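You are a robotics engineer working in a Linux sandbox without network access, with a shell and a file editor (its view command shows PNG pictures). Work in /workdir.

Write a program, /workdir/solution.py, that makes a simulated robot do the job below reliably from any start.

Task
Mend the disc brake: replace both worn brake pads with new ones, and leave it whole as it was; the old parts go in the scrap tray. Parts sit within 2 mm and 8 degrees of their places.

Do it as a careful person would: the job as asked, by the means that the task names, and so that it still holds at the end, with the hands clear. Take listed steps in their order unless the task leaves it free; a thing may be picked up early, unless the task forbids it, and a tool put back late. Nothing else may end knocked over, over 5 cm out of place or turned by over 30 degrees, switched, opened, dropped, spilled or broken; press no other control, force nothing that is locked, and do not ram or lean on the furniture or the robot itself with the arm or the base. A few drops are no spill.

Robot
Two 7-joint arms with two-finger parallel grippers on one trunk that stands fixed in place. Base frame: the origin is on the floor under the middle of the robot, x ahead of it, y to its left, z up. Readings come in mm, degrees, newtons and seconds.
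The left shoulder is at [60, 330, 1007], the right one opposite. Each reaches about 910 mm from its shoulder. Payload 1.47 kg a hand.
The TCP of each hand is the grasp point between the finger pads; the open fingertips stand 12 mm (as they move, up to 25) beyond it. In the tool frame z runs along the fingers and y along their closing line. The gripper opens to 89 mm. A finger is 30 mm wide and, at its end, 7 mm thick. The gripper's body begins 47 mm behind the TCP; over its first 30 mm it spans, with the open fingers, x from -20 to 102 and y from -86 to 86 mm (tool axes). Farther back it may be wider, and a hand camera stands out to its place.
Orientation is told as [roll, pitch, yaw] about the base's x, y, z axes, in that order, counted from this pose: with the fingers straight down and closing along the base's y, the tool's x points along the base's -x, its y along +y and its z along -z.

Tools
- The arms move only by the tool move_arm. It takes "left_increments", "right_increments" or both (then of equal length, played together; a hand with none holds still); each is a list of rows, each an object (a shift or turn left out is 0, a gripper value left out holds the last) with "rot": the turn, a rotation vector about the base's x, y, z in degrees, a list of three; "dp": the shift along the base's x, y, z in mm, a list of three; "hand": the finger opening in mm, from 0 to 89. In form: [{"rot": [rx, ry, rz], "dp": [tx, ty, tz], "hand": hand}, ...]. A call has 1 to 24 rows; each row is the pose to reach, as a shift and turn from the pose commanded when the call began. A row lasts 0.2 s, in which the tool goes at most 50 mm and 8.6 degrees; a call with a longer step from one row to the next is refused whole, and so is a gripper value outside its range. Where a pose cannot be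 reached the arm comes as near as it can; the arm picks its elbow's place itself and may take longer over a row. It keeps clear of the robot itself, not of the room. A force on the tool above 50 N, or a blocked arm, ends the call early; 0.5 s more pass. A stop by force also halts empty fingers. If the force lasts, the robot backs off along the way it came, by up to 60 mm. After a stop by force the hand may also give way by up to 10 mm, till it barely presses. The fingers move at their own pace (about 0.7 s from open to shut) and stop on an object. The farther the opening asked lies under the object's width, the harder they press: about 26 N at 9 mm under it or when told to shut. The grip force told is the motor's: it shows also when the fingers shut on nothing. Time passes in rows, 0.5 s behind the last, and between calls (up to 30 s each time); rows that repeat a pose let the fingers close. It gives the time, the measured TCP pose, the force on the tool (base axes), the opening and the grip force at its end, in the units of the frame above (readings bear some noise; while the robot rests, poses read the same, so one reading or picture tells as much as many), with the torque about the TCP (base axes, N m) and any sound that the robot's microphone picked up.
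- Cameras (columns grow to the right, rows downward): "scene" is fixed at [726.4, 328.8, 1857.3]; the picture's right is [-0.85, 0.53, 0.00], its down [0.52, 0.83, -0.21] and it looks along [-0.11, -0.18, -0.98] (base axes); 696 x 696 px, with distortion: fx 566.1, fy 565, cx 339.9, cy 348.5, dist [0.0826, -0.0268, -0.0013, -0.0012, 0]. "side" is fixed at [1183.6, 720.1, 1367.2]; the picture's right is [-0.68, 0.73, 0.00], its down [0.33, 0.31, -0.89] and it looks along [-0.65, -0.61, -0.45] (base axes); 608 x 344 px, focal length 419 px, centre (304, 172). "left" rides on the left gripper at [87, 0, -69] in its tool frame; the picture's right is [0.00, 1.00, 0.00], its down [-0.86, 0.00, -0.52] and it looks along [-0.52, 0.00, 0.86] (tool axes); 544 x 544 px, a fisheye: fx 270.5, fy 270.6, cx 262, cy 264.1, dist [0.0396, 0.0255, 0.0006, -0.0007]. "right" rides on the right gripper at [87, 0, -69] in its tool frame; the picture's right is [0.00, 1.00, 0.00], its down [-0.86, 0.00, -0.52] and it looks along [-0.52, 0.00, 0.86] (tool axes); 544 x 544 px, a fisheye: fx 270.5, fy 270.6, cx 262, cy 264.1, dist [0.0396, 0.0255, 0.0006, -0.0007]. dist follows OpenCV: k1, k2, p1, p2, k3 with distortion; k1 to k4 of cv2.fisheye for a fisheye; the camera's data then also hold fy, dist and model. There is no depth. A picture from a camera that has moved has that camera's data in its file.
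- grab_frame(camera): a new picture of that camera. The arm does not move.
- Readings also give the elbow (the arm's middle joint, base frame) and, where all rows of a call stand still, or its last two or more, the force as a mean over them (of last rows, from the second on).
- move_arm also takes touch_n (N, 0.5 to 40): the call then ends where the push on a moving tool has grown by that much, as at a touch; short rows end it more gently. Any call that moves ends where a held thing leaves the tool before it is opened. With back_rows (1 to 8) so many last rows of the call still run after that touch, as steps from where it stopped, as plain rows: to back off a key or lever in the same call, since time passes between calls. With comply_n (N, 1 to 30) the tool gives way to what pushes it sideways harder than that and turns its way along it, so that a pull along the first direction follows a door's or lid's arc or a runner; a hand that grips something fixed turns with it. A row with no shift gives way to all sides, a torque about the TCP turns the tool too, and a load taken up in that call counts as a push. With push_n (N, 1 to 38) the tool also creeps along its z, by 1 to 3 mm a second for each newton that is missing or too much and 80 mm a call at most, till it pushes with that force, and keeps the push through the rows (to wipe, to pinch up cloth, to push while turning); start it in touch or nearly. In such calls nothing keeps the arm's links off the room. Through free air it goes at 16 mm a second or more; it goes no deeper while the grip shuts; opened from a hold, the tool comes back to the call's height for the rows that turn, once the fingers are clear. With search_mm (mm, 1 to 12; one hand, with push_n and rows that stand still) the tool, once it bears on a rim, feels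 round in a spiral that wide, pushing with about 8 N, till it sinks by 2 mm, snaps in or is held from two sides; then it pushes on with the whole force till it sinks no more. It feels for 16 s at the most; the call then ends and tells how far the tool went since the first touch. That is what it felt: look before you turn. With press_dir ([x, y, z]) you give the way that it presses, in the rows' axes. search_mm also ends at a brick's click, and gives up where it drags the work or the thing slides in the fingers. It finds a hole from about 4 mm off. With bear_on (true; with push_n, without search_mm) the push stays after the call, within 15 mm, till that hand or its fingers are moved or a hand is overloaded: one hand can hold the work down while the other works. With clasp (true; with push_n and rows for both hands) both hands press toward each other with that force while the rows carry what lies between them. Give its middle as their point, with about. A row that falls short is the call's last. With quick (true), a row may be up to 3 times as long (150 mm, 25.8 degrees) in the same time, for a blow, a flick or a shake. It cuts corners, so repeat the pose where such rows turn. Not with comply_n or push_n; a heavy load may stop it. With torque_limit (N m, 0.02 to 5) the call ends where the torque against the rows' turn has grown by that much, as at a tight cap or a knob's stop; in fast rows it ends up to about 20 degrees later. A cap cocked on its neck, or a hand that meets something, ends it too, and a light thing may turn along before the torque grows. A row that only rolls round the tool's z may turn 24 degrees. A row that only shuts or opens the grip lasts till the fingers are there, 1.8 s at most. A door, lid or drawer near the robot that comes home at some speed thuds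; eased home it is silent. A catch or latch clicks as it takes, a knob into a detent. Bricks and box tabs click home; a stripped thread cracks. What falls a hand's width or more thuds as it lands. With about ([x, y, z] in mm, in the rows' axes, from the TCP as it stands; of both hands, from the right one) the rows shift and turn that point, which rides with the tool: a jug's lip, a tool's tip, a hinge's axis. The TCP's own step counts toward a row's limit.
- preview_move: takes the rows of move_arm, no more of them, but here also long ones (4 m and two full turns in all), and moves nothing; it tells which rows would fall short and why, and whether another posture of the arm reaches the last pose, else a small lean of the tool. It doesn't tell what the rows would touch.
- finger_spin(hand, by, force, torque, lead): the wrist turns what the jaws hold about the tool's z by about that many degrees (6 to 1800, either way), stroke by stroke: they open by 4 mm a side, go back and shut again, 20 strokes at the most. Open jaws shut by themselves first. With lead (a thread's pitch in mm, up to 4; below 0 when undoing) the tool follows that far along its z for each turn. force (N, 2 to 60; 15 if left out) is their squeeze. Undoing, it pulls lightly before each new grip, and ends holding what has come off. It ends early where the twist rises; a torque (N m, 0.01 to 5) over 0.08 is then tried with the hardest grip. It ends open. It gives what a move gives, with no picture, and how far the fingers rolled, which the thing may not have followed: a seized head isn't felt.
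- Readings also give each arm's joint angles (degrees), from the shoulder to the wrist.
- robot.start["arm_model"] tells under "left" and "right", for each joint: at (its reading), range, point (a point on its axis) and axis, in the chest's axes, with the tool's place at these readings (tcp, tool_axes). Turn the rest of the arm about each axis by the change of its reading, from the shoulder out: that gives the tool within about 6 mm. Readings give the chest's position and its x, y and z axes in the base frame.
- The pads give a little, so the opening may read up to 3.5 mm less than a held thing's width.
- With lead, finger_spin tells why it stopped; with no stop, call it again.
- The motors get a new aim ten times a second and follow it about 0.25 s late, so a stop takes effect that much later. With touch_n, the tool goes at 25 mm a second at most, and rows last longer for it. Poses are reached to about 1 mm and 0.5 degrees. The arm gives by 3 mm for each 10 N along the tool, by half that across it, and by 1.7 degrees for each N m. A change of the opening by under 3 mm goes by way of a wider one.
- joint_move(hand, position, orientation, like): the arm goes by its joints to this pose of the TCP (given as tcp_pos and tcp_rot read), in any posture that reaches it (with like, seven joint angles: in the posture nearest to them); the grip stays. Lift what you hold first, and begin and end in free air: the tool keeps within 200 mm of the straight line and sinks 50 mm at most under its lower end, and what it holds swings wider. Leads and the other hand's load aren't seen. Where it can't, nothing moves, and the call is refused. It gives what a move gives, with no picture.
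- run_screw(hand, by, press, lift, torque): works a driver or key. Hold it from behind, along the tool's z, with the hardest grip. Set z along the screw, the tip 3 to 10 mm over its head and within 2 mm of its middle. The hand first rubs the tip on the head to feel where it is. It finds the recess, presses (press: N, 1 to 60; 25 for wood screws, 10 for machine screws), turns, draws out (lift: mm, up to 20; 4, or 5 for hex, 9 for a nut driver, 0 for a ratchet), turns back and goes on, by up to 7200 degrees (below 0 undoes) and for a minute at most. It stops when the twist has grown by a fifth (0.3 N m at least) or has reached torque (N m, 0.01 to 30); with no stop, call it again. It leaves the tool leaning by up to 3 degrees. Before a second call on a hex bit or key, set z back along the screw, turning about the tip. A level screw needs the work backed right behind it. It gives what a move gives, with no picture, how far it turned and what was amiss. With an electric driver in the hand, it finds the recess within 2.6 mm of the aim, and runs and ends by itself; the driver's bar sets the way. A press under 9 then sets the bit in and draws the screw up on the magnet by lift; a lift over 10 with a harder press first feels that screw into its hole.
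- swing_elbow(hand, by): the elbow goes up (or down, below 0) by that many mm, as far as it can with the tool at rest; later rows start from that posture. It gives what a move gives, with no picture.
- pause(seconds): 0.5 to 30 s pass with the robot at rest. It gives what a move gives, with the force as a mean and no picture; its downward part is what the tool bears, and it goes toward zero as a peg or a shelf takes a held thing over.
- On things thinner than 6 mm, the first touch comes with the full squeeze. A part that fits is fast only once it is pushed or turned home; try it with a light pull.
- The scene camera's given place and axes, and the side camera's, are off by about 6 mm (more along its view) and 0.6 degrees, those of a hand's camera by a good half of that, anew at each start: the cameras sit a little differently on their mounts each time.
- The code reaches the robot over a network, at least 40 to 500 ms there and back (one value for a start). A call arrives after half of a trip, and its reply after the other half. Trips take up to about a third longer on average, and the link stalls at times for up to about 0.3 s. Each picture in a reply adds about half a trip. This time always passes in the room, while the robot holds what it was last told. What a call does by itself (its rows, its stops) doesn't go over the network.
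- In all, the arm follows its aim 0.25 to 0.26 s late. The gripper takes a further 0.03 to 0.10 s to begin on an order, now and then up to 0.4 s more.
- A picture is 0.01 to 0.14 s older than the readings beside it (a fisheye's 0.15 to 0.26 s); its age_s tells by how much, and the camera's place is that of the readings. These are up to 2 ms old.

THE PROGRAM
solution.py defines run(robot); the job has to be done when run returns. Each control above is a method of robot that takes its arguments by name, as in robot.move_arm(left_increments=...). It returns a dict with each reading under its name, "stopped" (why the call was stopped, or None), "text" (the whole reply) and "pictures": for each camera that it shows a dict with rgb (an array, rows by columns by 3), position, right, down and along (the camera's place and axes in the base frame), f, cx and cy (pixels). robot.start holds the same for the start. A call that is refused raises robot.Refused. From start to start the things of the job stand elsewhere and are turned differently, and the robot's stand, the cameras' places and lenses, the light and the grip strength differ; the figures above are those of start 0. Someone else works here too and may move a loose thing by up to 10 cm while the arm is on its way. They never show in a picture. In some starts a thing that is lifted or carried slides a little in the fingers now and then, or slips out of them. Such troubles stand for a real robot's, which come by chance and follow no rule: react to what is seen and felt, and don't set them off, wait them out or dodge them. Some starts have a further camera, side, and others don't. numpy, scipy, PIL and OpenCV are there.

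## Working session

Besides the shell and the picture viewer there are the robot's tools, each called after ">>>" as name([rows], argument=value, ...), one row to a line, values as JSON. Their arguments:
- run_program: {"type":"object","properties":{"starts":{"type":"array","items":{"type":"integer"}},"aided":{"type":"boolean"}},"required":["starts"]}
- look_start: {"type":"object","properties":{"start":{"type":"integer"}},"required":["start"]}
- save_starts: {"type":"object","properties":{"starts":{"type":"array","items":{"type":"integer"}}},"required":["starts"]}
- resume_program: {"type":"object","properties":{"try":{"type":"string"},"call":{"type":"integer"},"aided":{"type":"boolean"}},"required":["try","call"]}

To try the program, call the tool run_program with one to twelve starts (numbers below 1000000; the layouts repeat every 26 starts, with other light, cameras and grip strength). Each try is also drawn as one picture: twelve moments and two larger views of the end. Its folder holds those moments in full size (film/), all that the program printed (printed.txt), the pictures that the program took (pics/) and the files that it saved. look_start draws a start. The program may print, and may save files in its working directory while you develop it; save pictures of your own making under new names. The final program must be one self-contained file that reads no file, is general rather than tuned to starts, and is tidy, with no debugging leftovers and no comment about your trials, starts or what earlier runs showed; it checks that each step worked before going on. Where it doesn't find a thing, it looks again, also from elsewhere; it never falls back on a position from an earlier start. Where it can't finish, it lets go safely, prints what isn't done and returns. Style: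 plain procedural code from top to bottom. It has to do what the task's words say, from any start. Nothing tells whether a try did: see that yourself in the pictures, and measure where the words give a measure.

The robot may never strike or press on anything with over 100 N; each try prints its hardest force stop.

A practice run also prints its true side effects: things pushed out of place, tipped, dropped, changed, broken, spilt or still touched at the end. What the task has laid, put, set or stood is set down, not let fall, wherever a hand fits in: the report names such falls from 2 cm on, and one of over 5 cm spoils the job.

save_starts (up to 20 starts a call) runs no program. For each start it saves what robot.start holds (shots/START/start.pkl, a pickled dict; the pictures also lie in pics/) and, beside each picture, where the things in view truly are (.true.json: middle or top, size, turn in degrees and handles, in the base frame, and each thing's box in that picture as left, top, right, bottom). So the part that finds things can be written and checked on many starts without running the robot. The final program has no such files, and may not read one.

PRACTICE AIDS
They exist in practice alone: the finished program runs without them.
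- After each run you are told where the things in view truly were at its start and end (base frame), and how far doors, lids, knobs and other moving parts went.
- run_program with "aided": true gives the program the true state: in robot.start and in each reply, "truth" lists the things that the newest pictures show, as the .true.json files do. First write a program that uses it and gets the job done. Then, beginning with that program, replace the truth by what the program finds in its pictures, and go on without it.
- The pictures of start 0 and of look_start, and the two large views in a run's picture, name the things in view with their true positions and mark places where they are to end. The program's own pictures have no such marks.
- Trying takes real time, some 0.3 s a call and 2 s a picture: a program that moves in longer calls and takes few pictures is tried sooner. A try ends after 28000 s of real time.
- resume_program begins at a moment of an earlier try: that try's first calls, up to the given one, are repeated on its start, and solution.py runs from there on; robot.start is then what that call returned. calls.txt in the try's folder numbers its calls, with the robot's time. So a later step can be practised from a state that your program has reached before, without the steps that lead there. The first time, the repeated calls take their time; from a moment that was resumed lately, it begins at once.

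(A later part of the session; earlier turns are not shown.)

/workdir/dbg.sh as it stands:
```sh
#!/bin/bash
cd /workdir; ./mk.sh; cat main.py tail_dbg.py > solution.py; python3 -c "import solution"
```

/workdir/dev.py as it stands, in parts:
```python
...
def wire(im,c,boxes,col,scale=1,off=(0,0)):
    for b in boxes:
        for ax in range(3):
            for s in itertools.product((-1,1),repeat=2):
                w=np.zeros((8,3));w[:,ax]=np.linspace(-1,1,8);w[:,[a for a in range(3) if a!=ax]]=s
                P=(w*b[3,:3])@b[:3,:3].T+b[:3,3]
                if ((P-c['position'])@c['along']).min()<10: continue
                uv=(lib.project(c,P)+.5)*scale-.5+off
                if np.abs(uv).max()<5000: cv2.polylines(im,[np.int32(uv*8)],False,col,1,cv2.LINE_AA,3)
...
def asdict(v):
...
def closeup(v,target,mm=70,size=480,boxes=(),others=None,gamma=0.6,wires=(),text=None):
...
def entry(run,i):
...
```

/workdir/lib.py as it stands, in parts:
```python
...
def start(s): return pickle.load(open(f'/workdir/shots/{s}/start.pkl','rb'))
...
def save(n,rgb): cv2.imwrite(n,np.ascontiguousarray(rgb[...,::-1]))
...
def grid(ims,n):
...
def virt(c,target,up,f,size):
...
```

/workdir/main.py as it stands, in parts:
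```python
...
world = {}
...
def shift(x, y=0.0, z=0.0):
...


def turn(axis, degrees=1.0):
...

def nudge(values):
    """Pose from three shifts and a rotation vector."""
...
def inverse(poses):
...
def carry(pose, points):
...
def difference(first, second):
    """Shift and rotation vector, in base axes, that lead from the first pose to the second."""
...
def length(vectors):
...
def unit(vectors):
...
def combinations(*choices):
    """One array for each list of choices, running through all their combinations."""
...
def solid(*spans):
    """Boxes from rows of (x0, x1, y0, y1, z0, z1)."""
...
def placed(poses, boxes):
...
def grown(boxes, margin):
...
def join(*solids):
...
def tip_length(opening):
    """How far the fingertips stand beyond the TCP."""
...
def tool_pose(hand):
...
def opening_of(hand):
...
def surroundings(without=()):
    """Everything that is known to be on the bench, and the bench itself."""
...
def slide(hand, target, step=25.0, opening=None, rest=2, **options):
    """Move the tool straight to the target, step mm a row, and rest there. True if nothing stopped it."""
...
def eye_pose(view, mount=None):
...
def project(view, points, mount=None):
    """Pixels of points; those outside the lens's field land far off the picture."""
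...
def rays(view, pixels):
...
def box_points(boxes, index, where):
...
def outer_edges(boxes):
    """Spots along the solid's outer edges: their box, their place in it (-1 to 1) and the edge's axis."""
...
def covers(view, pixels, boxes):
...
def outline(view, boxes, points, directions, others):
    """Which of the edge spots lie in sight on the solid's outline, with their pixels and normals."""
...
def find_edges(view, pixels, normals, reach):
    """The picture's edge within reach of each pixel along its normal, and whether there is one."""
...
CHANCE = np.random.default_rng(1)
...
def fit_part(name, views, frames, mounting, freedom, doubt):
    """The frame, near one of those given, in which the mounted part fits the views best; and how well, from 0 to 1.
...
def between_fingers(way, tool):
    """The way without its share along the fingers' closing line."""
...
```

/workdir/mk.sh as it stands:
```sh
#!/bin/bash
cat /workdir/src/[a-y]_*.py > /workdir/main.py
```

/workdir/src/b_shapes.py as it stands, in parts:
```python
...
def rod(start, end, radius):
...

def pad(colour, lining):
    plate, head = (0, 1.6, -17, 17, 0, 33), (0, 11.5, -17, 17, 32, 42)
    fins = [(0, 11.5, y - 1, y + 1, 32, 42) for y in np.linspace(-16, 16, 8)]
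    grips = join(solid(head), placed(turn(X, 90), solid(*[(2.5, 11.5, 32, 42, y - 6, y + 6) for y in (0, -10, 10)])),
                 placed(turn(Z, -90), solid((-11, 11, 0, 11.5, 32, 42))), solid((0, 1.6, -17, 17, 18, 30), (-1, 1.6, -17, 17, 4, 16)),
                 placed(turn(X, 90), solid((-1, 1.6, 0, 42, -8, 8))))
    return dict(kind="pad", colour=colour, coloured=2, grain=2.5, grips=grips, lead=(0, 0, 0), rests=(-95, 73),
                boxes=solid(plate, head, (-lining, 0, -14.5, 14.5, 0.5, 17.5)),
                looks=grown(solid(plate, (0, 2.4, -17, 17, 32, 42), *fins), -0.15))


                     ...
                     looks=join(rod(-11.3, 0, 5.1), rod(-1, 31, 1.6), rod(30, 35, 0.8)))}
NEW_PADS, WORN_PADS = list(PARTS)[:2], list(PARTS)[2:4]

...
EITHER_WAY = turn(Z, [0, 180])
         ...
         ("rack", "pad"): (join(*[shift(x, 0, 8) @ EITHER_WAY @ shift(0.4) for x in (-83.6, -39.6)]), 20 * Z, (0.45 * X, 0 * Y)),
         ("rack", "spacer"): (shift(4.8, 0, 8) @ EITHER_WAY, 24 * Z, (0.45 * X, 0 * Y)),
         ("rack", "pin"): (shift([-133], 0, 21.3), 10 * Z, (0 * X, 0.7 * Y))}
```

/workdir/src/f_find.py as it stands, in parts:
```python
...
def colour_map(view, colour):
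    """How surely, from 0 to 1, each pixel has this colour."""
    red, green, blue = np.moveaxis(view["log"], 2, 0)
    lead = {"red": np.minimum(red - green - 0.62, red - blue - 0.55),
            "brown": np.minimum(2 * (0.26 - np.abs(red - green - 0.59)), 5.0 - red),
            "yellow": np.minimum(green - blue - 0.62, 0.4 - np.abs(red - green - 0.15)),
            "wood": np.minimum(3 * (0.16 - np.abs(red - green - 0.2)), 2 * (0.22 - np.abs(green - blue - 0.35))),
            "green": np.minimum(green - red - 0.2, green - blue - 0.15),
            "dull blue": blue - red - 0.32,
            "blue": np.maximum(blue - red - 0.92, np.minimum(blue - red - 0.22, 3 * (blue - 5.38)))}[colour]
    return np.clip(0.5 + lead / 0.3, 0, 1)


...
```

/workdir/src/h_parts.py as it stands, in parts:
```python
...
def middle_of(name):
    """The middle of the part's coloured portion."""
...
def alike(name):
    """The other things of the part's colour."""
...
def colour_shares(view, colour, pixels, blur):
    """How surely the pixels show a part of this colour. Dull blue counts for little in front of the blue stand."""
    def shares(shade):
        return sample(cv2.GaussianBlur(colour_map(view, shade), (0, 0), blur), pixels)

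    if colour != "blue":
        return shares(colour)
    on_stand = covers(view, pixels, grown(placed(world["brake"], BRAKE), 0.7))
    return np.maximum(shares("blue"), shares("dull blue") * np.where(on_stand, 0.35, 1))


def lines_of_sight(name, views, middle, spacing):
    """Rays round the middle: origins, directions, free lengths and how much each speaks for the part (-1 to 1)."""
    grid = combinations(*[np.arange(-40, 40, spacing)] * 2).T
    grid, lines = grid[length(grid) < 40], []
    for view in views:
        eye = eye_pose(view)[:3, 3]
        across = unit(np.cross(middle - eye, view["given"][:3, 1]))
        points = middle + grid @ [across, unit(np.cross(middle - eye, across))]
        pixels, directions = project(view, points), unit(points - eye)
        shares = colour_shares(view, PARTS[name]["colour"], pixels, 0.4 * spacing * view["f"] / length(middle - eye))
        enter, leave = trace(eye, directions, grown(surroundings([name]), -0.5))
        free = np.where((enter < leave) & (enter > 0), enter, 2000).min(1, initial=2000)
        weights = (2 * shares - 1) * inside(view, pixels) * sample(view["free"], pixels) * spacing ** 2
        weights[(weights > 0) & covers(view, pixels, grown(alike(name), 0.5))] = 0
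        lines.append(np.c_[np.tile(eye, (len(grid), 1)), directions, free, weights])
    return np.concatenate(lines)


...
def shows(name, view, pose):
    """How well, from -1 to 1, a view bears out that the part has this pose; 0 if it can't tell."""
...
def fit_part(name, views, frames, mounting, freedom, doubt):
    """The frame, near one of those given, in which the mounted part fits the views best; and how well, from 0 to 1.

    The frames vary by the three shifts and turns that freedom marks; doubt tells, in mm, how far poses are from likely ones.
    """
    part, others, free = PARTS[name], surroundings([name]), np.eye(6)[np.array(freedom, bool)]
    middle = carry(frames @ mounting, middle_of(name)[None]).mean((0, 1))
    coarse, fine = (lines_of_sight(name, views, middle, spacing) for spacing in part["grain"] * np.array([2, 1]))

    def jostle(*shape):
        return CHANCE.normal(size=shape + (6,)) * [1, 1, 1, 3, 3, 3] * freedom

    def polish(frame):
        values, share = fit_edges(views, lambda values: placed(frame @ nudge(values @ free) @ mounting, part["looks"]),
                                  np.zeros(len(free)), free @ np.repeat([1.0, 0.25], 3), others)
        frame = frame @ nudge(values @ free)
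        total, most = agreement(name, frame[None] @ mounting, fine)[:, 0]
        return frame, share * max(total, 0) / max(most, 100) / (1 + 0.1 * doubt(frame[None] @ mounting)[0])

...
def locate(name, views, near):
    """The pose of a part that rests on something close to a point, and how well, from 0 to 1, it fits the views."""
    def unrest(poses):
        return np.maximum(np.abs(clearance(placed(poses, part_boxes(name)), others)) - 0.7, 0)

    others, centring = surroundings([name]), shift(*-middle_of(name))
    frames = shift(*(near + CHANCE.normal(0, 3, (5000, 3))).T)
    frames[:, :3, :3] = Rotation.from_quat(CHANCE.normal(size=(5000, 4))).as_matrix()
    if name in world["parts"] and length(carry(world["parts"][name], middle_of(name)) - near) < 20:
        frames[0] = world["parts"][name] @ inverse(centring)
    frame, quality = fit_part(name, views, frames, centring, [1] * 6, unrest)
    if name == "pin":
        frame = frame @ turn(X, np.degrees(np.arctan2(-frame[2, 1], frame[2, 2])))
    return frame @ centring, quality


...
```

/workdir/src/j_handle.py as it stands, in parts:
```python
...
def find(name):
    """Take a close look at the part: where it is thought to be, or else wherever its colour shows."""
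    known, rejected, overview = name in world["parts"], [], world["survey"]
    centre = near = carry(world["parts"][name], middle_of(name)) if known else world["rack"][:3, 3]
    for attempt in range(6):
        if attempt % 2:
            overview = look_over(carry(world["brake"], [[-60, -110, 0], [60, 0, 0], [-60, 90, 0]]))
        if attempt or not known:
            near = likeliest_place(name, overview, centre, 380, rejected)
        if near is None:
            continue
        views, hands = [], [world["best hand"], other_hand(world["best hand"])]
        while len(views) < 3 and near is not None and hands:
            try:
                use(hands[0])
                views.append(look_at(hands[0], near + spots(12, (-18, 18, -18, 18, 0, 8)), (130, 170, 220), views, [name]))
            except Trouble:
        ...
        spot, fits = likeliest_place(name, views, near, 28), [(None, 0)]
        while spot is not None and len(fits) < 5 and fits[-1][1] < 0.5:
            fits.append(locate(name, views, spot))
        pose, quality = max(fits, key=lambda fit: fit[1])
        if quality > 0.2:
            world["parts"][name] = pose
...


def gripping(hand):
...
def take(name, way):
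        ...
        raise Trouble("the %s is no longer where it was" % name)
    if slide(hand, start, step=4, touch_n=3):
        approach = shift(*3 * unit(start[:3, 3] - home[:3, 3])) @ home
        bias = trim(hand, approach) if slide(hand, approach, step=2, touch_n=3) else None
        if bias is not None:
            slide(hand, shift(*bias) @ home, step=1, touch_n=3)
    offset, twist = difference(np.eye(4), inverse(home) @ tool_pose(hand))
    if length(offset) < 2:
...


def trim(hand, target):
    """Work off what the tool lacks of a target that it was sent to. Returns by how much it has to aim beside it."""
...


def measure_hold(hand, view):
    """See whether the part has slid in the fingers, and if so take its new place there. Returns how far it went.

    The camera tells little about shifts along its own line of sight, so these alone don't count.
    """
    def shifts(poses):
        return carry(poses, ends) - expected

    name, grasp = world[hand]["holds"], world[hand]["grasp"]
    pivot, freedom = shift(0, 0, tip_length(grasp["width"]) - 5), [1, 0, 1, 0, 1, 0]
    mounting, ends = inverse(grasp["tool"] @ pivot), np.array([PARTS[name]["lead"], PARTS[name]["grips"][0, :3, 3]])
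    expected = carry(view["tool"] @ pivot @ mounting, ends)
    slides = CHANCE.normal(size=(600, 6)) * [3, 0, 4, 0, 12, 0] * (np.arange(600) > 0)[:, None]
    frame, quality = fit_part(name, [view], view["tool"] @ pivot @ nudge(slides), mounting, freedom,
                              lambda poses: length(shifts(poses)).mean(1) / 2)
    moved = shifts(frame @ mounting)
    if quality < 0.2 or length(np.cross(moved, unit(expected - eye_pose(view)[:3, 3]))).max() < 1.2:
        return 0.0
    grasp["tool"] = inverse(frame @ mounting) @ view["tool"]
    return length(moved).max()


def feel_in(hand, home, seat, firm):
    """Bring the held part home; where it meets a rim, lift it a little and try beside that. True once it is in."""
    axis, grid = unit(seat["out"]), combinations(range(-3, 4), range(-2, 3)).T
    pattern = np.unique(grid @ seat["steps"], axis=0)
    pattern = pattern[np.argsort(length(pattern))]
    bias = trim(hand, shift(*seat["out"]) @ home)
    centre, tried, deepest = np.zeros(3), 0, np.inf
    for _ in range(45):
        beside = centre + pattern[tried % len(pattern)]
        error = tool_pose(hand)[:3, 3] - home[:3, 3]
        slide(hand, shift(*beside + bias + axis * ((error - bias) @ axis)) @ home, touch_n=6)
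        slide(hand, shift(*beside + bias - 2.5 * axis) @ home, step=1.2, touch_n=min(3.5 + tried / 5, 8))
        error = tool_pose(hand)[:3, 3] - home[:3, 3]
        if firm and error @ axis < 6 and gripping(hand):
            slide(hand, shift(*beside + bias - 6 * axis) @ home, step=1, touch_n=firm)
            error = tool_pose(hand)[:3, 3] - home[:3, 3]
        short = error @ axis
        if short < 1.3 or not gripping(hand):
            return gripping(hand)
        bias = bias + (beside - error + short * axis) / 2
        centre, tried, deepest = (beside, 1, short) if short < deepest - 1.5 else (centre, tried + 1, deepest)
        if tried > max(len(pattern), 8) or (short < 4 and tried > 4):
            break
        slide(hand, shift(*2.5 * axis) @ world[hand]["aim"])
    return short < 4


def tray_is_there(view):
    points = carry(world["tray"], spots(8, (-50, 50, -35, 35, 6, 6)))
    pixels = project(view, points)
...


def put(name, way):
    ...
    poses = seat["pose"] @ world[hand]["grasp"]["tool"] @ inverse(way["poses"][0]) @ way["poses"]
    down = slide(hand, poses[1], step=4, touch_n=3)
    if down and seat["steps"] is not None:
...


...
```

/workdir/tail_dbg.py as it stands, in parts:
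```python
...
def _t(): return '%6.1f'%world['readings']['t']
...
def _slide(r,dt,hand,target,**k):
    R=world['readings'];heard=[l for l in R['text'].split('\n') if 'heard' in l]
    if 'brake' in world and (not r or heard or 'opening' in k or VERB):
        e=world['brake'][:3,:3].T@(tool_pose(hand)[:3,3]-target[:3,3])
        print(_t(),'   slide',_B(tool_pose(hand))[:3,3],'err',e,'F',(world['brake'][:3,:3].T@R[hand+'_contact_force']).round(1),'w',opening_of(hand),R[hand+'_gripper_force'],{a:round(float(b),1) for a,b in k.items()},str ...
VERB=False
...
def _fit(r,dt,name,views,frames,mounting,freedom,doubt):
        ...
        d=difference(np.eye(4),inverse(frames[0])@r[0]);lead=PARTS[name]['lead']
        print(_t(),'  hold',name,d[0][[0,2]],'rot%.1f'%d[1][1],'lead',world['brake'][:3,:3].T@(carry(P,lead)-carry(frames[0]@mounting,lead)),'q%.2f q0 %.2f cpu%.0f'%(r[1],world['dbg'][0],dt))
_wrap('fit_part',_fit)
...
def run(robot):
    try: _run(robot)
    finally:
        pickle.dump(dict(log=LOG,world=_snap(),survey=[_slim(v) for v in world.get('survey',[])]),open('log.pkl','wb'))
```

View /workdir/v/a.png

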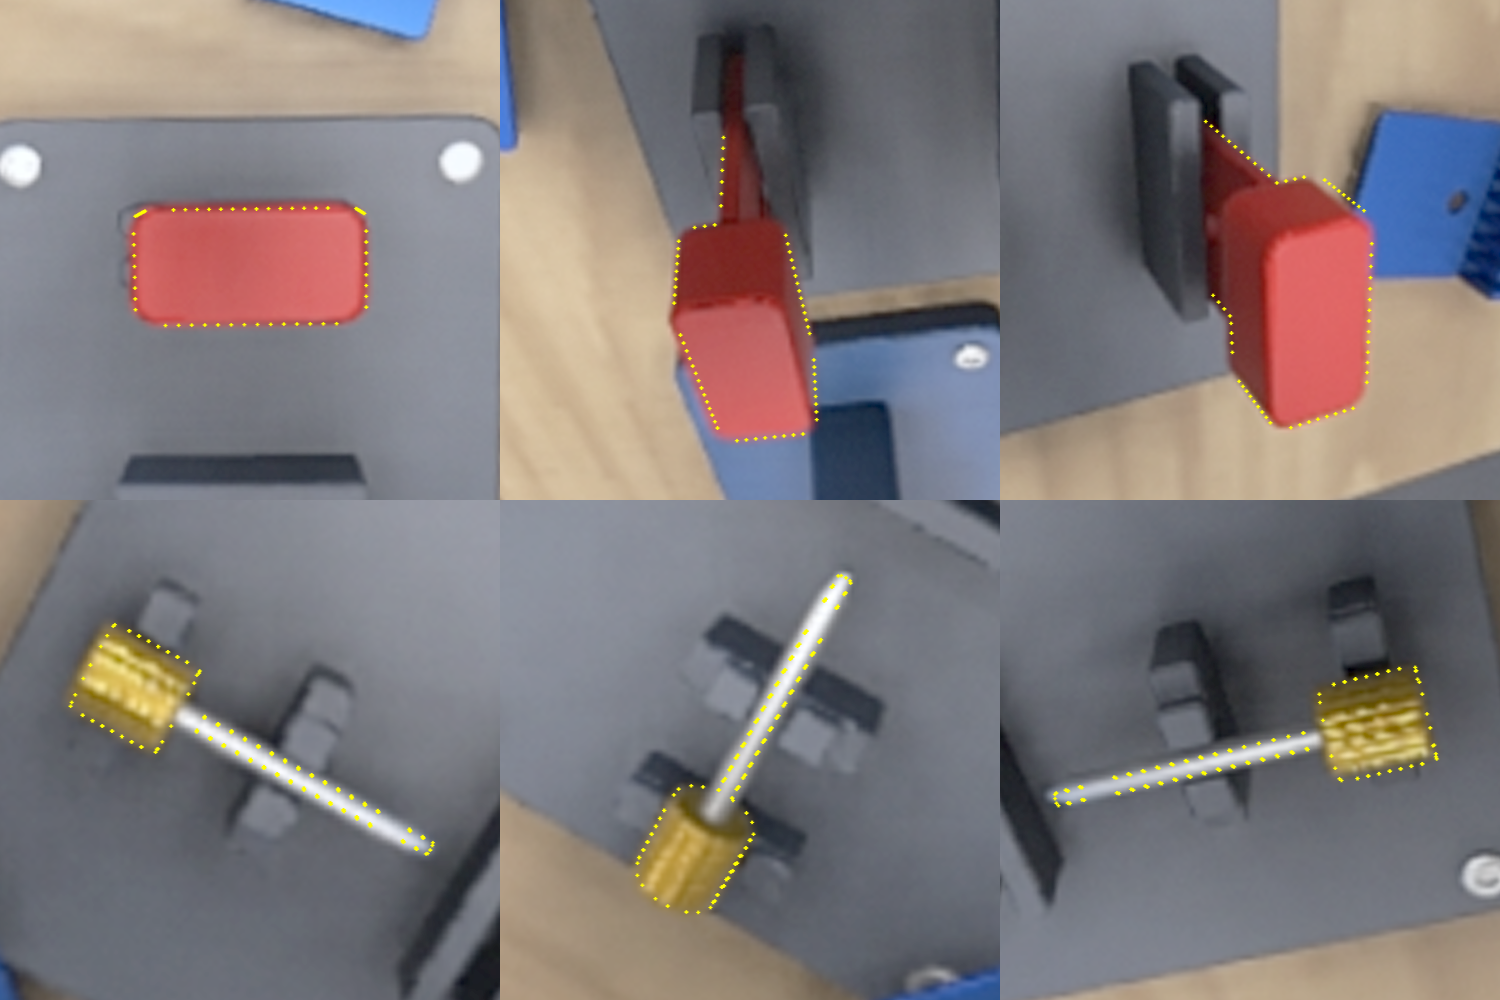

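```bash
cd /workdir; python3 - <<'E'
p='src/b_shapes.py';s=open(p).read()
a=s.index('    return dict(kind="pad"');b=s.index('NEW_PADS, WORN')
s=s[:a]+'''    return dict(kind="pad", colour=colour, coloured=2, grain=2.5, clear=clear, grips=grips, lead=(0, 0, 0), rests=(-95, 73),
                boxes=solid(plate, head, (-lining, 0, -14.5, 14.5, 0.5, 17.5)),
                looks=grown(solid(plate, (0, 2.4, -17, 17, 32, 42), *fins), -0.15))


# For each part: the first few of its boxes have its colour, which is sampled by the grain; looks is the shape whose edges
# are fitted, and clear the score of a good fit; grips are the blocks that the fingers may take across their y, the best
# first; lead is the point that goes in first, and rests are the leans about y at which the part lies still.
BLADE = (-1.4, 1.4, -13, 13, 0, 39)
PARTS = {"first new pad": pad("blue", 2.4, 0.65), "second new pad": pad("blue", 2.4, 0.65),
         "first worn pad": pad("brown", 1.0, 0.5), "second worn pad": pad("brown", 1.0, 0.5),
         "spacer": dict(kind="spacer", colour="red", coloured=2, grain=2.0, clear=0.6, lead=(0, 0, 0), rests=(-82, 82),
                        boxes=solid(BLADE, (-7, 7, -14, 14, 38, 52)), looks=solid(BLADE, (-6.5, 6.5, -13.7, 13.7, 38, 52)),
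                        grips=join(solid((-6, 6, -14, 14, 39, 51)), placed(turn(Z, 90), solid((-11, 11, -7, 7, 39, 51))))),
         "pin": dict(kind="pin", colour="yellow", coloured=4, grain=1.5, clear=0.5, lead=(33, 0, 0), rests=(6,),
                     boxes=join(rod(-11.6, 0, 5.2), solid((0, 35, -1.9, 1.9, -1.9, 1.9))),
                     looks=join(rod(-11.3, 0, 5.25), rod(-1, 35, 1.05)), grips=solid((-12, 0, -5.5, 5.5, -2.4, 2.4)))}
'''+s[b:]
s=s.replace("def pad(colour, lining):","def pad(colour, lining, clear):")
s=s.replace("shift(4.8, 0, 8) @ EITHER_WAY","shift(4.8, 0, 7.4) @ EITHER_WAY")
open(p,'w').write(s)

p='src/f_find.py';s=open(p).read()
s=s.replace('''"brown": np.minimum(2 * (0.26 - np.abs(red - green - 0.59)), 5.0 - red),''','''"brown": np.min([2 * (red - green - 0.12) - 0.9 * (green - blue), 0.85 - red + green, green - blue + 0.08], 0),
            "black": 2.7 - view["log"].max(2),''')
open(p,'w').write(s)

p='src/h_parts.py';s=open(p).read()
s=s.replace('''Dull blue counts for little in front of the blue stand."""''','''Black tells nothing, nor dull blue in front of the blue stand."""''')
s=s.replace("        return shares(colour)\n","        return np.maximum(shares(colour), shares(\"black\") / 2)\n")
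s=s.replace("weights[(weights > 0) & covers(view, pixels, grown(alike(name), 0.5))] = 0","weights[covers(view, pixels, grown(alike(name), 0.5))] = 0")
s=s.replace("return frame, share * max(total, 0) / max(most, 100) / (1","return frame, share * max(total, 0) / max(most, 100) / part[\"clear\"] / (1")
s=s.replace("and how well, from 0 to 1.\n\n    The frames","and how well, 1 being good.\n\n    The frames").replace("and how well, from 0 to 1, it fits the views.","and how well it fits the views.")
open(p,'w').write(s)

p='src/j_handle.py';s=open(p).read()
s=s.replace("fits[-1][1] < 0.5:","fits[-1][1] < 0.75:").replace("if quality > 0.2:","if quality > 0.33:").replace("if quality < 0.2 or","if quality < 0.33 or")
s=s.replace("pivot, freedom = shift(0, 0, tip_length(grasp[\"width\"]) - 5), [1, 0, 1, 0, 1, 0]","pivot, freedom = shift(0, 0, tip_length(grasp[\"width\"]) - 5), [name != \"pin\", 0, 1, 0, name != \"pin\", 0]")
s=s.replace("* [3, 0, 4, 0, 12, 0] *","* [3, 0, 4, 0, 12, 0] * freedom *")
a=s.index('def trim');b=s.index('def measure_hold');s=s[:a]+s[b:]
s=s.replace('''    if slide(hand, start, step=4, touch_n=3):
        approach = shift(*3 * unit(start[:3, 3] - home[:3, 3])) @ home
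        bias = trim(hand, approach) if slide(hand, approach, step=2, touch_n=3) else None
        if bias is not None:
            slide(hand, shift(*bias) @ home, step=1, touch_n=3)
''','''    if slide(hand, start, step=4, rest=0, touch_n=3):
        slide(hand, home, step=2, touch_n=3)
''')
a=s.index('def feel_in');b=s.index('def tray_is_there')
s=s[:a]+'''def feel_in(hand, home, seat, firm):
    """Bring the held part home; where it meets a rim, lift it a little and try beside that. True once it is in.

    The arm ends each move a little off its aim, so the middle of the search is tried again and again.
    """
    axis, pattern = unit(seat["out"]), np.unique(combinations(range(-3, 4), range(-2, 3)).T @ seat["steps"], axis=0)
    pattern = pattern[np.argsort(length(pattern))]
    pattern = np.concatenate([pattern[:1], pattern[:5], pattern[:15]])
    centre, tried, deepest, short = np.zeros(3), 0, np.inf, length(seat["out"])
    for _ in range(45):
        beside = centre + pattern[tried]
        if deepest < np.inf:
            slide(hand, shift(*2.5 * axis) @ world[hand]["aim"], rest=0)
            slide(hand, shift(*beside + axis * (short + 2.5)) @ home, rest=1, touch_n=6)
        slide(hand, shift(*beside - 2.5 * axis) @ home, step=1.2, touch_n=min(3.5 + tried / 4, 8))
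        if firm and (tool_pose(hand)[:3, 3] - home[:3, 3]) @ axis < 6 and gripping(hand):
            slide(hand, shift(*beside - 6 * axis) @ home, step=1, touch_n=firm)
        error = tool_pose(hand)[:3, 3] - home[:3, 3]
        short = error @ axis
        if short < 1.3 or not gripping(hand):
            return gripping(hand)
        centre, tried, deepest = (error - short * axis, 1, short) if short < deepest - 1.5 < np.inf else (
            centre, tried + 1, min(short, deepest))
        if tried == len(pattern) or (short < 4 and tried > 4):
            break
    return short < 4


'''+s[b:]
s=s.replace("down = slide(hand, poses[1], step=4, touch_n=3)","down = slide(hand, poses[1], step=4, rest=0, touch_n=3)")
open(p,'w').write(s)
E
./dbg.sh; cat > t36.py <<'E'
from dev import *
import sys
run=sys.argv[1]
for i in map(int,sys.argv[2:]):
    e=entry(run,i);n=e['name'];B=M.inverse(M.world['brake'])
    if e['kind']=='shows': print(i,n,'shows',e['quality'],M.shows(n,e['views'][0],e['pose']))
    elif e['kind']=='hold':
        m=M.measure_hold(e['views'][0]['camera'],e['views'][0]);print(i,n,'hold',m,M.world['dbg'][[0,M.world['dbg'].argmax()]])
    else:
        P,q=M.locate(n,e['views'],M.carry(e['pose'],M.middle_of(n)));print(i,n,'locate',(B@P)[:3,3],(B@P)[:3,0],(B@P)[:3,2],'%.2f'%q)
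E
python3 t36.py 018_start6 2 3 4 8 12 13 14 18 19; python3 t36.py 017_start6 3
```

```text
2 pin shows 0.43213892065816456 0.7301664611567622
3 pin hold 0.0 [0.45 0.49]
4 pin locate [-133.18 -124.26   21.43] [ 1.   -0.    0.03] [-0.03  0.    1.  ] 1.04
8 pin locate [-133.12 -124.64   21.85] [0.99 0.01 0.1 ] [-0.1  -0.    0.99] 0.87
12 spacer shows 0.936591403374416 0.936591403374416
13 spacer hold 3.487089943139495 [0.63 0.73]
14 spacer locate [   5.03 -126.28    7.25] [ 1.    0.01 -0.01] [ 0.01 -0.    1.  ] 0.89
18 first worn pad shows -0.5534453191937566 0.4930854008115571
19 first worn pad locate [ 3.12  1.17 70.77] [ 1.    0.   -0.05] [ 0.05 -0.03  1.  ] 0.80
3 pin hold 0.0 [0.24 0.25]
```

```bash
cd /workdir; cat > t29.py <<'E'
from dev import *
def edges(v,b,reach,c,mm,size,o=None):
    o=M.join() if o is None else o
    im=closeup(v,c,mm,size,boxes=[b],others=o)
    cc=asdict(v);d=np.linalg.norm(cc['position']-c);w=lib.virt(cc,c,-cc['down'],size*d/mm,(size,size))
    i,wh,ax=M.outer_edges(b);P=M.box_points(b,i,wh);sh,px,nm=M.outline(v,b,P,b[i,:3,ax],o)
    q,f=M.find_edges(v,px,nm,reach)
    for u in lib.project(w,cc['position']+100*M.rays(v,q[f])): cv2.circle(im,(int(u[0]),int(u[1])),1,(0,255,255),-1)
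    return im
e=entry('018_start6',13);v=e['views'][0];h=v['camera'];P0=v['tool']@M.inverse(M.world[h]['grasp']['tool'])
ims=[edges(v,M.placed(P0,M.PARTS['spacer']['looks']),2,M.carry(P0,[0,0,30]),55,500)]
M.measure_hold(h,v);P1=v['tool']@M.inverse(M.world[h]['grasp']['tool']);print(M.difference(P0,P1))
ims+=[edges(v,M.placed(P1,M.PARTS['spacer']['looks']),2,M.carry(P0,[0,0,30]),55,500)]*2
for i,p in((8,[10,0,0]),(19,[3,0,30])):
    e=entry('018_start6',i);n=e['name'];B=M.inverse(M.world['brake'])
    P,q=M.locate(n,e['views'],M.carry(e['pose'],M.middle_of(n)));print(i,n,'locate',(B@P)[:3,3],(B@P)[:3,0],(B@P)[:3,2],'%.2f'%q,M.world['dbg'])
    ims+=[edges(w,M.placed(P,M.PARTS[n]['looks']),2,M.carry(P,p),55,500,M.surroundings([n])) for w in e['views']]
save('v/a.png',grid(ims,3))
E
python3 t29.py
```

```text
(array([0., 0., 0.]), array([0., 0., 0.]))
8 pin locate [-133.04 -124.75   21.53] [ 1.   -0.    0.03] [-0.03  0.    1.  ] 0.93 [0.78 0.84 0.86 0.74 0.76 0.78 0.78 0.75 0.69 0.22 0.18 0.16 0.14 0.14 0.12 0.15 0.14 0.17 0.15 0.13 0.13 0.15 0.12 0.16 0.23 0.31 0.31 0.16 0.1  0.19 0.15 0.13 0.11 0.12 0.12 0.15 0.16 0.11 0.13
 0.14 0.16 0.23 0.39 0.93 0.78 0.85 0.62 0.9  0.33]
19 first worn pad locate [ 5.44 -0.08 70.33] [1.   0.   0.01] [-0.01  0.01  1.  ] 0.87 [0.77 0.84 0.75 0.84 0.76 0.77 0.77 0.5  0.83 0.79 0.76 0.87 0.79]
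```

View /workdir/v/a.png

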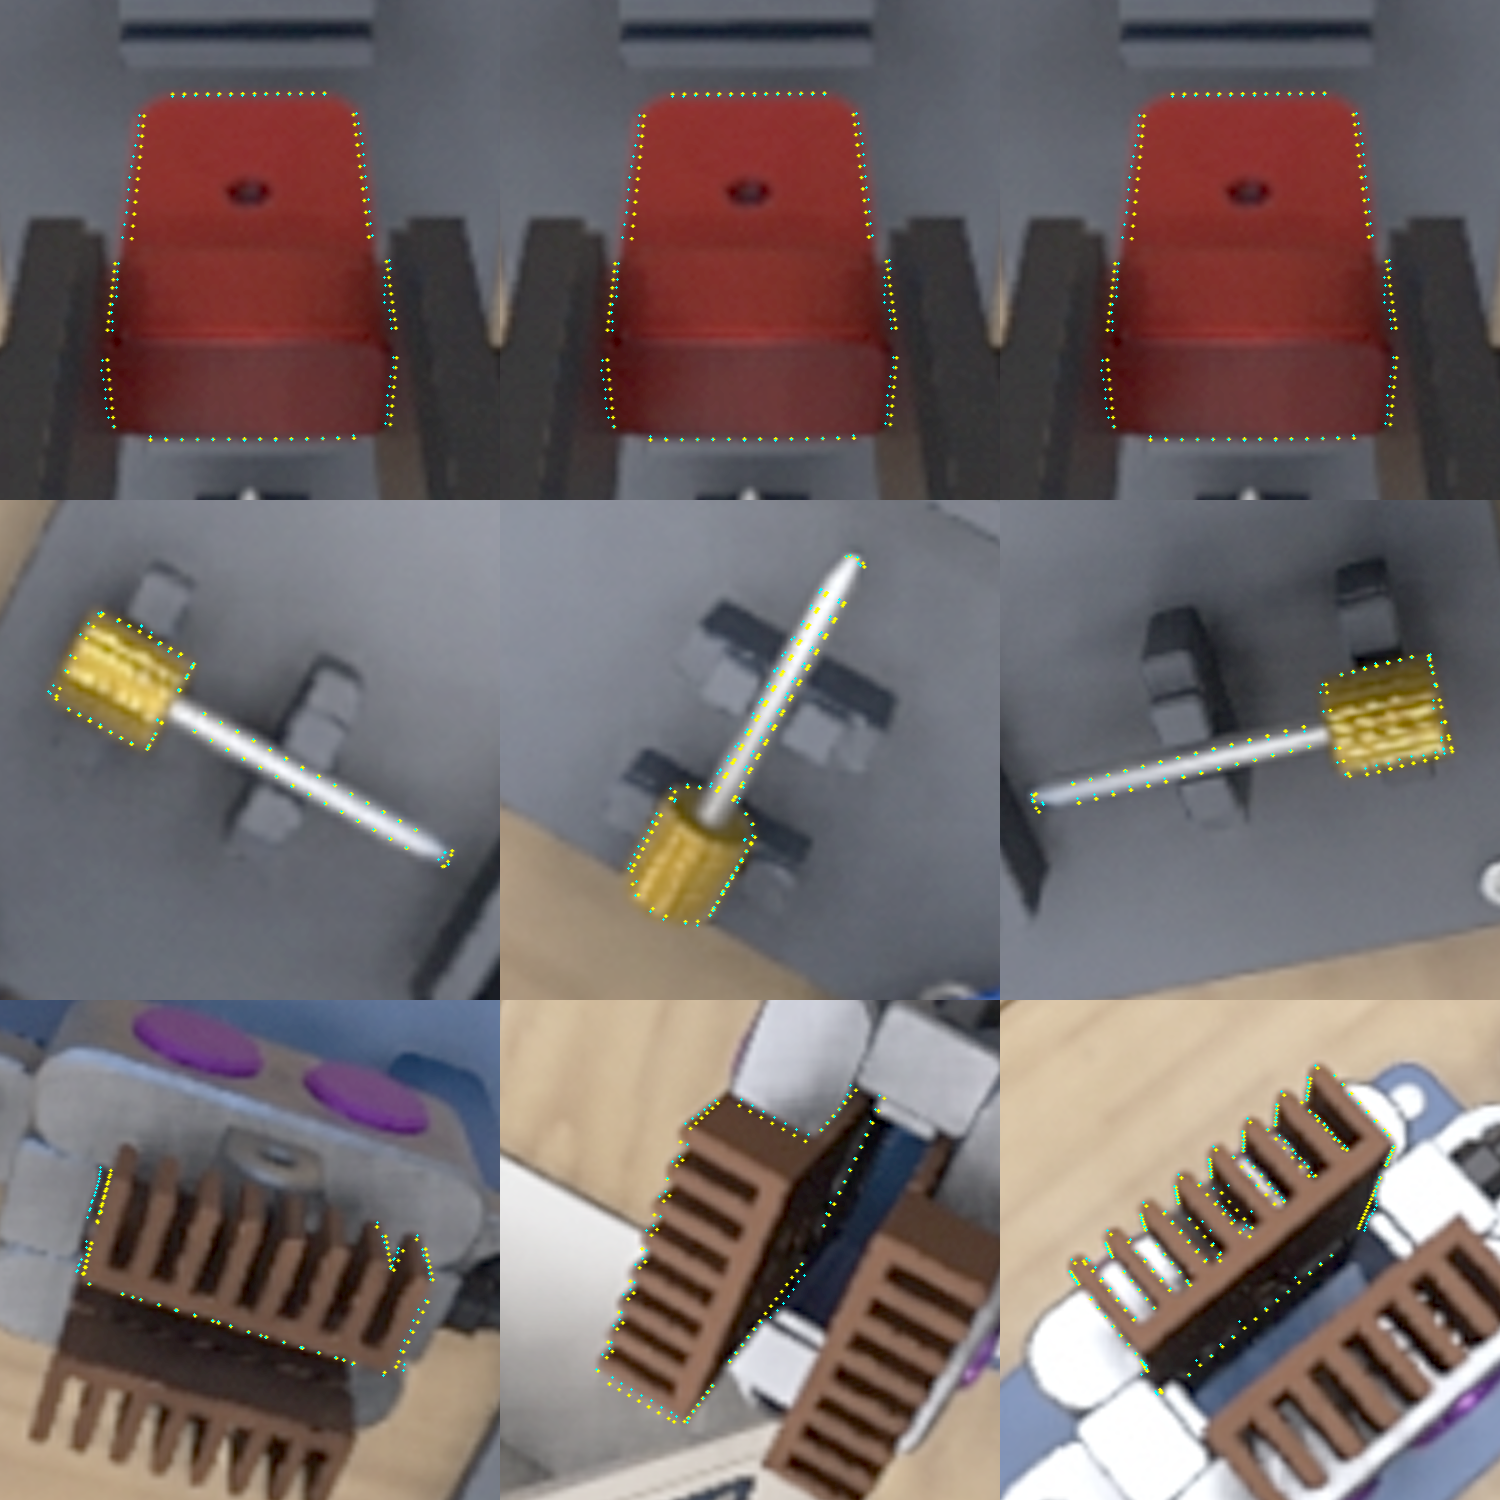

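```bash
cd /workdir; python3 - <<'E'
p='src/j_handle.py';s=open(p).read()
a=s.index('def measure_hold');b=s.index('def feel_in')
s=s[:a]+'''def measure_hold(hand, view):
    """See whether the part has slid in the fingers, and if so take its new place there. Returns how far it went.

    The camera tells little about shifts along its own line of sight, so these alone don't count.
    """
    def shifts(poses):
        return between_fingers(carry(poses, ends) - expected, view["tool"])

    name, grasp = world[hand]["holds"], world[hand]["grasp"]
    pivot = view["tool"] @ shift(0, 0, tip_length(grasp["width"]) - 5)
    freedom = [0, 1, 1, 0, 0, 0] if name == "pin" else [1, 1, 1, 0, 1, 0]
    mounting = inverse(pivot) @ view["tool"] @ inverse(grasp["tool"])
    ends = np.array([PARTS[name]["lead"], PARTS[name]["grips"][0, :3, 3]])
    expected = carry(pivot @ mounting, ends)
    slides = CHANCE.normal(size=(600, 6)) * [3, 0, 4, 0, 12, 0] * freedom * (np.arange(600) > 0)[:, None]
    frame, quality = fit_part(name, [view], pivot @ nudge(slides), mounting, freedom, lambda poses: length(shifts(poses)).mean(1) / 2)
    moved = shifts(frame @ mounting)
    if quality < 0.33 or length(np.cross(moved, unit(expected - eye_pose(view)[:3, 3]))).max() < 1.2:
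        return 0.0
    grasp["tool"] = inverse(frame @ shift(0, (inverse(frame) @ pivot)[1, 3]) @ mounting) @ view["tool"]
    return length(moved).max()


'''+s[b:]
open(p,'w').write(s)
p='tail_dbg.py';s=open(p).read()
s=s.replace("d[0][[0,2]],'rot","d[0],'rot").replace("if 'brake' in world and (not r or heard or 'opening' in k or VERB):","if 'brake' in world and (not r or heard or k.get('opening',99)<opening_of(hand)-2 or VERB):")
s=s.replace("str(R['stopped'])[:60] if not r else ''","('TOUCH' if 'force on the tool change' in str(R['stopped']) else str(R['stopped'])[:150]) if not r else ''")
s=s.replace("{a:round(float(b),1) for a,b in k.items()}","k.get('touch_n','')")
s=s.replace("""    finally:
""","""    finally:
        print('END',_t())
""")
open(p,'w').write(s)
E
./dbg.sh; python3 t36.py 018_start6 3 13 13 13; python3 t36.py 017_start6 3
```

```text
3 pin hold 0.0 [0.58 0.6 ]
13 spacer hold 0.0 [0.99 1.03]
13 spacer hold 0.0 [1.1 1.1]
13 spacer hold 0.0 [0.99 1.05]
3 pin hold 0.0 [0.99 1.1 ]
```

>>> run_program(starts=[6])

```text
start 6: the program ran to its end; ended at 386 s after 215 calls; force stops 0; side effects: br new is still touched; picture: runs/021_start6/film.png
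truly, at the start (base frame, mm): pad spacer middle [550.0, 10.0, 920.0], turned -90.0 degrees; new brake pad middle [400.0, -171.0, 833.0], turned 40.0 degrees; new brake pad middle [612.0, -136.0, 827.0], turned 74.0 degrees; pad pin middle [544.0, 10.0, 915.0], turned -90.0 degrees; worn brake pad middle [560.0, 10.0, 911.0], turned -90.0 degrees; worn brake pad middle [540.0, 10.0, 911.0], turned 90.0 degrees; scrap top [435.0, 145.0, 824.0], turned -90.0 degrees; scrap tray middle [435.0, 145.0, 835.0], turned -90.0 degrees; leaflet middle [626.0, 304.0, 953.0], turned -89.0 degrees
truly, at the end (base frame, mm): pad spacer middle [555.0, -115.0, 854.0], turned -90.0 degrees; new brake pad middle [400.0, -171.0, 833.0], turned 40.0 degrees; new brake pad middle [290.0, -440.0, 1163.0], turned 30.0 degrees; pad pin middle [429.0, -115.0, 842.0], turned -90.0 degrees; worn brake pad middle [435.0, 176.0, 830.0], turned 0.0 degrees; worn brake pad middle [435.0, 123.0, 830.0], turned -178.0 degrees; scrap top [435.0, 145.0, 824.0], turned -90.0 degrees
truly, parts that move: spray bottle trigger turns from 0 (shut) to 20 (open) degrees: -0 at the start, -0 to -0 on the way, -0 at the end; sliding jaw slides from 0 (shut) to 125 (open) mm: 0 at the start, 0 to 0 on the way, 0 at the end
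28.91] err [ 0.14 -0.44 -0.07] F [ 1.3 -0.4  1.2] w 33.7 28.0  
 319.8   hold first new pad [-0.05 -0.34  0.19] rot0.3 lead [0.13 0.32 0.08] q1.04 q0 1.02 cpu1
 325.8    slide [-166.24    4.11   29.31] err [ 0.26 -0.31  5.98] F [ 0.4  1.1 -0.4] w 33.7 27.9 2.5 TOUCH
 342.9   locate first new pad [-130.77  -16.15    3.61] x[-0.08  0.05  1.  ] z[-0.86  0.49 -0.1 ] q1.11 cpu2
 342.9 PLAN first new pad -> rack right g0 th45f b4 a-10 [ -39.94 -125.08    8.  ] x[-1.  0.  0.] z[0. 0. 1.] cpu0
 351.1   shows first new pad 0.90
 356.0    slide [-170.74    6.2    26.71] err [ 0.72 -1.17  0.02] F [1.1 0.  0.7] w 41.0 0.1 3 TOUCH
 357.2    slide [-170.74    6.5    27.11] err [-0.   0.3  0.4] F [1.8 1.3 0.8] w 34.0 28.0  
Setback: the right arm refused a move: it found no way there; nothing moved
 363.6 PLAN first new pad -> rack right g0 th45f b5 a-11 [ -39.94 -125.08    8.  ] x[-1.  0.  0.] z[0. 0. 1.] cpu0
Setback: the right arm refused a move: it found no way there; nothing moved
 365.5 PLAN first new pad -> rack right g0 th45f b5 a-11 [ -83.94 -125.08    8.  ] x[-1.  0.  0.] z[0. 0. 1.] cpu0
Setback: the right arm refused a move: it found no way there; nothing moved
 367.4 PLAN first new pad -> rack right g0 th45f b5 a-11 [ -39.94 -125.08    8.  ] x[-1.  0.  0.] z[0. 0. 1.] cpu0
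Setback: the right arm refused a move: it found no way there; nothing moved
 369.4 PLAN first new pad -> rack right g0 th45f b5 a-11 [ -83.94 -125.08    8.  ] x[-1.  0.  0.] z[0. 0. 1.] cpu0
Setback: the right arm refused a move: it found no way there; nothing moved
 371.3 PLAN first new pad -> rack right g0 th45f b5 a-11 [ -83.94 -125.08    8.  ] x[-1.  0.  0.] z[0. 0. 1.] cpu0
Setback: the right arm refused a move: it found no way there; nothing moved
 373.2 PLAN first new pad -> rack right g0 th45f b5 a-11 [ -83.94 -125.08    8.  ] x[-1.  0.  0.] z[0. 0. 1.] cpu0
Setback: the right arm refused a move: it found no way there; nothing moved
 375.1 PLAN first new pad -> rack right g0 th45f b5 a-11 [ -83.94 -125.08    8.  ] x[-1.  0.  0.] z[0. 0. 1.] cpu0
Setback: the right arm refused a move: it found no way there; nothing moved
 377.1 PLAN first new pad -> rack right g0 th45f b5 a-11 [ -39.94 -125.08    8.  ] x[-1.  0.  0.] z[0. 0. 1.] cpu0
Setback: the right arm refused a move: it found no way there; nothing moved
Gave up: the first new pad could not be brought to the brake
Not done: first new pad to the brake, second new pad to the brake, spacer to the brake, pin to the brake
END  386.0
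```

```bash
cd /workdir; head -n -24 runs/021_start6/printed.txt | cut -c1-170; tail -32 runs/021_start6/calls.txt | tr '\n' ';'
```

```text
CAL 30 30 0.118 [ 0.65  0.25 -8.32 -0.53  0.22  0.42 -1.85  1.04  0.09  2.05  0.06 -0.08 -0.  ]
  41.8 SURVEY right [550.23   9.86 820.09] [('tray', array([-116.,  137.])), ('bottle', array([ 202., -141.])), ('leaflet', array([-23., 292.]))] cpu13
  58.9   locate first new pad [  41.9  -139.82    3.65] x[ 0.09 -0.03  1.  ] z[ 0.96 -0.28 -0.1 ] q1.08 cpu2
  74.3   locate second new pad [-163.13 -164.92   16.22] x[ 0.21 -0.31  0.93] z[ 0.61 -0.7  -0.38] q1.18 cpu2
  74.3 PLAN pin -> rack right g0 th0f b2 a10 [-132.94 -125.08   21.3 ] x[ 1. -0.  0.] z[0. 0. 1.] cpu0
  82.4   shows pin 0.77
  90.9    slide [-33.93   0.15 117.91] err [-0.43  0.15  0.12] F [-0.4  0.2  0.5] w 10.7 27.9  
  93.3    slide [-73.73   0.55 117.81] err [-0.23  0.55  0.02] F [-0.6 -0.6  0.4] w 10.7 28.0 20  heard: pop
  97.7   hold pin [-0.   -0.73 -0.04] rot-0.0 lead [-0.    0.73  0.04] q0.67 q0 0.65 cpu1
 103.7    slide [-149.2  -124.84   46.91] err [0.07 0.23 5.1 ] F [-0.4 -0.4 -0.7] w 10.7 27.8 3.5 TOUCH
 107.6    slide [-149.3  -125.74   45.21] err [-0.03 -0.67  3.4 ] F [ 0.7 -0.3  0.3] w 10.7 28.3 3.75 TOUCH
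 122.9   locate pin [-133.08 -125.34   21.61] x[ 1.   -0.    0.04] z[-0.04 -0.06  1.  ] q0.97 cpu7
 122.9 PLAN spacer -> rack right g0 th0f b4 a0 [   4.86 -125.08    7.4 ] x[ 1. -0.  0.] z[0. 0. 1.] cpu0
 135.0   shows spacer 0.92
 143.4    slide [  0.37  -0.06 140.41] err [ 0.37 -0.06  0.34] F [-0.2 -0.4 -0.5] w 27.8 27.8  
 150.7   hold spacer [ 0.24 -0.2  -0.33] rot-0.5 lead [-0.2   0.21  0.33] q0.94 q0 0.92 cpu1
 158.6    slide [   6.1  -124.84   74.41] err [0.87 0.24 3.2 ] F [-0.5  0.8  0.7] w 27.8 27.5 3.5 TOUCH
 174.3   locate spacer [   5.37 -123.97    7.75] x[1.   0.   0.02] z[-0.03 -0.01  1.  ] q0.72 cpu2
 174.3   locate spacer [   5.38 -123.79    7.73] x[1.   0.   0.03] z[-0.03 -0.02  1.  ] q0.72 cpu2
 174.3   locate spacer [   5.41 -124.08    7.75] x[-1.    0.   -0.03] z[-0.03 -0.01  1.  ] q0.73 cpu2
 174.3   locate spacer [   5.41 -123.86    7.83] x[-1.    0.   -0.03] z[-0.03 -0.01  1.  ] q0.73 cpu2
 174.3 PLAN first worn pad -> tray right g0 th15f b10 a-7 [-116.96  177.96    4.62] x[-0.01  0.5   0.87] z[ 0.02 -0.87  0.5 ] cpu1
 189.9   shows first worn pad 0.52
 198.5    slide [ 21.28  -0.2  118.41] err [ 0.58 -0.2  -0.51] F [-0.3  0.5 -0.1] w 33.9 27.9  
 208.2   hold first worn pad [ 0.   -0.38  0.15] rot0.8 lead [-0.39  0.46  0.19] q1.43 q0 1.43 cpu1
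 214.5    slide [-115.4   143.94   43.21] err [ 0.75 -0.66  5.96] F [-0.1 -0.1  1.8] w 33.9 27.7 2.5 TOUCH
 232.1   locate first worn pad [-115.87  186.43    4.85] x[-0.   -0.03  1.  ] z[ 0.   -1.   -0.03] q1.26 cpu2
 232.1 PLAN second worn pad -> tray right g0 th30f b8 a-4 [-114.95   95.36    4.62] x[ 0.01 -0.5   0.87] z[-0.02  0.87  0.5 ] cpu1
 242.4   shows second worn pad 0.60
 251.0    slide [-21.62  -0.41 120.01] err [ 0.01 -0.41  0.29] F [-0.5 -0.2  0.8] w 34.0 28.6  
 263.2   hold second worn pad [ 0.03 -0.12 -0.28] rot-0.2 lead [0.11 0.18 0.18] q1.25 q0 1.21 cpu1
 270.8    slide [-115.36  129.44   44.11] err [ 0.44 -0.92  5.51] F [-0.4 -0.3  1.1] w 34.0 27.9 2.5 TOUCH
 288.4   locate second worn pad [-114.38   91.65    5.18] x[0.01 0.03 1.  ] z[-0.04  1.   -0.03] q1.16 cpu2
 288.4 PLAN first new pad -> bench right g0 th105f b2 a7 [-131.36  -15.74    3.92] x[-0.08  0.04  1.  ] z[-0.86  0.5  -0.09] cpu4
 300.8   shows first new pad 0.85
 308.0    slide [  81.07 -151.45   28.91] err [ 0.14 -0.44 -0.07] F [ 1.3 -0.4  1.2] w 33.7 28.0  
 319.8   hold first new pad [-0.05 -0.34  0.19] rot0.3 lead [0.13 0.32 0.08] q1.04 q0 1.02 cpu1
 325.8    slide [-166.24    4.11   29.31] err [ 0.26 -0.31  5.98] F [ 0.4  1.1 -0.4] w 33.7 27.9 2.5 TOUCH
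 342.9   locate first new pad [-130.77  -16.15    3.61] x[-0.08  0.05  1.  ] z[-0.86  0.49 -0.1 ] q1.11 cpu2
175 330.5 s move_arm;176 332.0 s joint_move;177 333.1 s pause;178 333.3 s grab_frame;179 336.0 s joint_move;180 337.2 s pause;181 337.3 s grab_frame;182 340.3 s joint_move;183 341.7 s joint_move;184 342.9 s pause;185 343.1 s grab_frame;186 346.6 s move_arm;187 349.9 s joint_move;188 351.1 s pause;189 351.2 s grab_frame;190 354.1 s move_arm;191 356.0 s move_arm;192 357.2 s move_arm;193 358.3 s move_arm;194 360.6 s move_arm;195 361.8 s joint_move;196 363.6 s pause;197 365.5 s pause;198 367.4 s pause;199 369.4 s pause;200 371.3 s pause;201 373.2 s pause;202 375.1 s pause;203 377.1 s pause;204 379.0 s pause;205 381.4 s joint_move;206 386.0 s joint_move;
```

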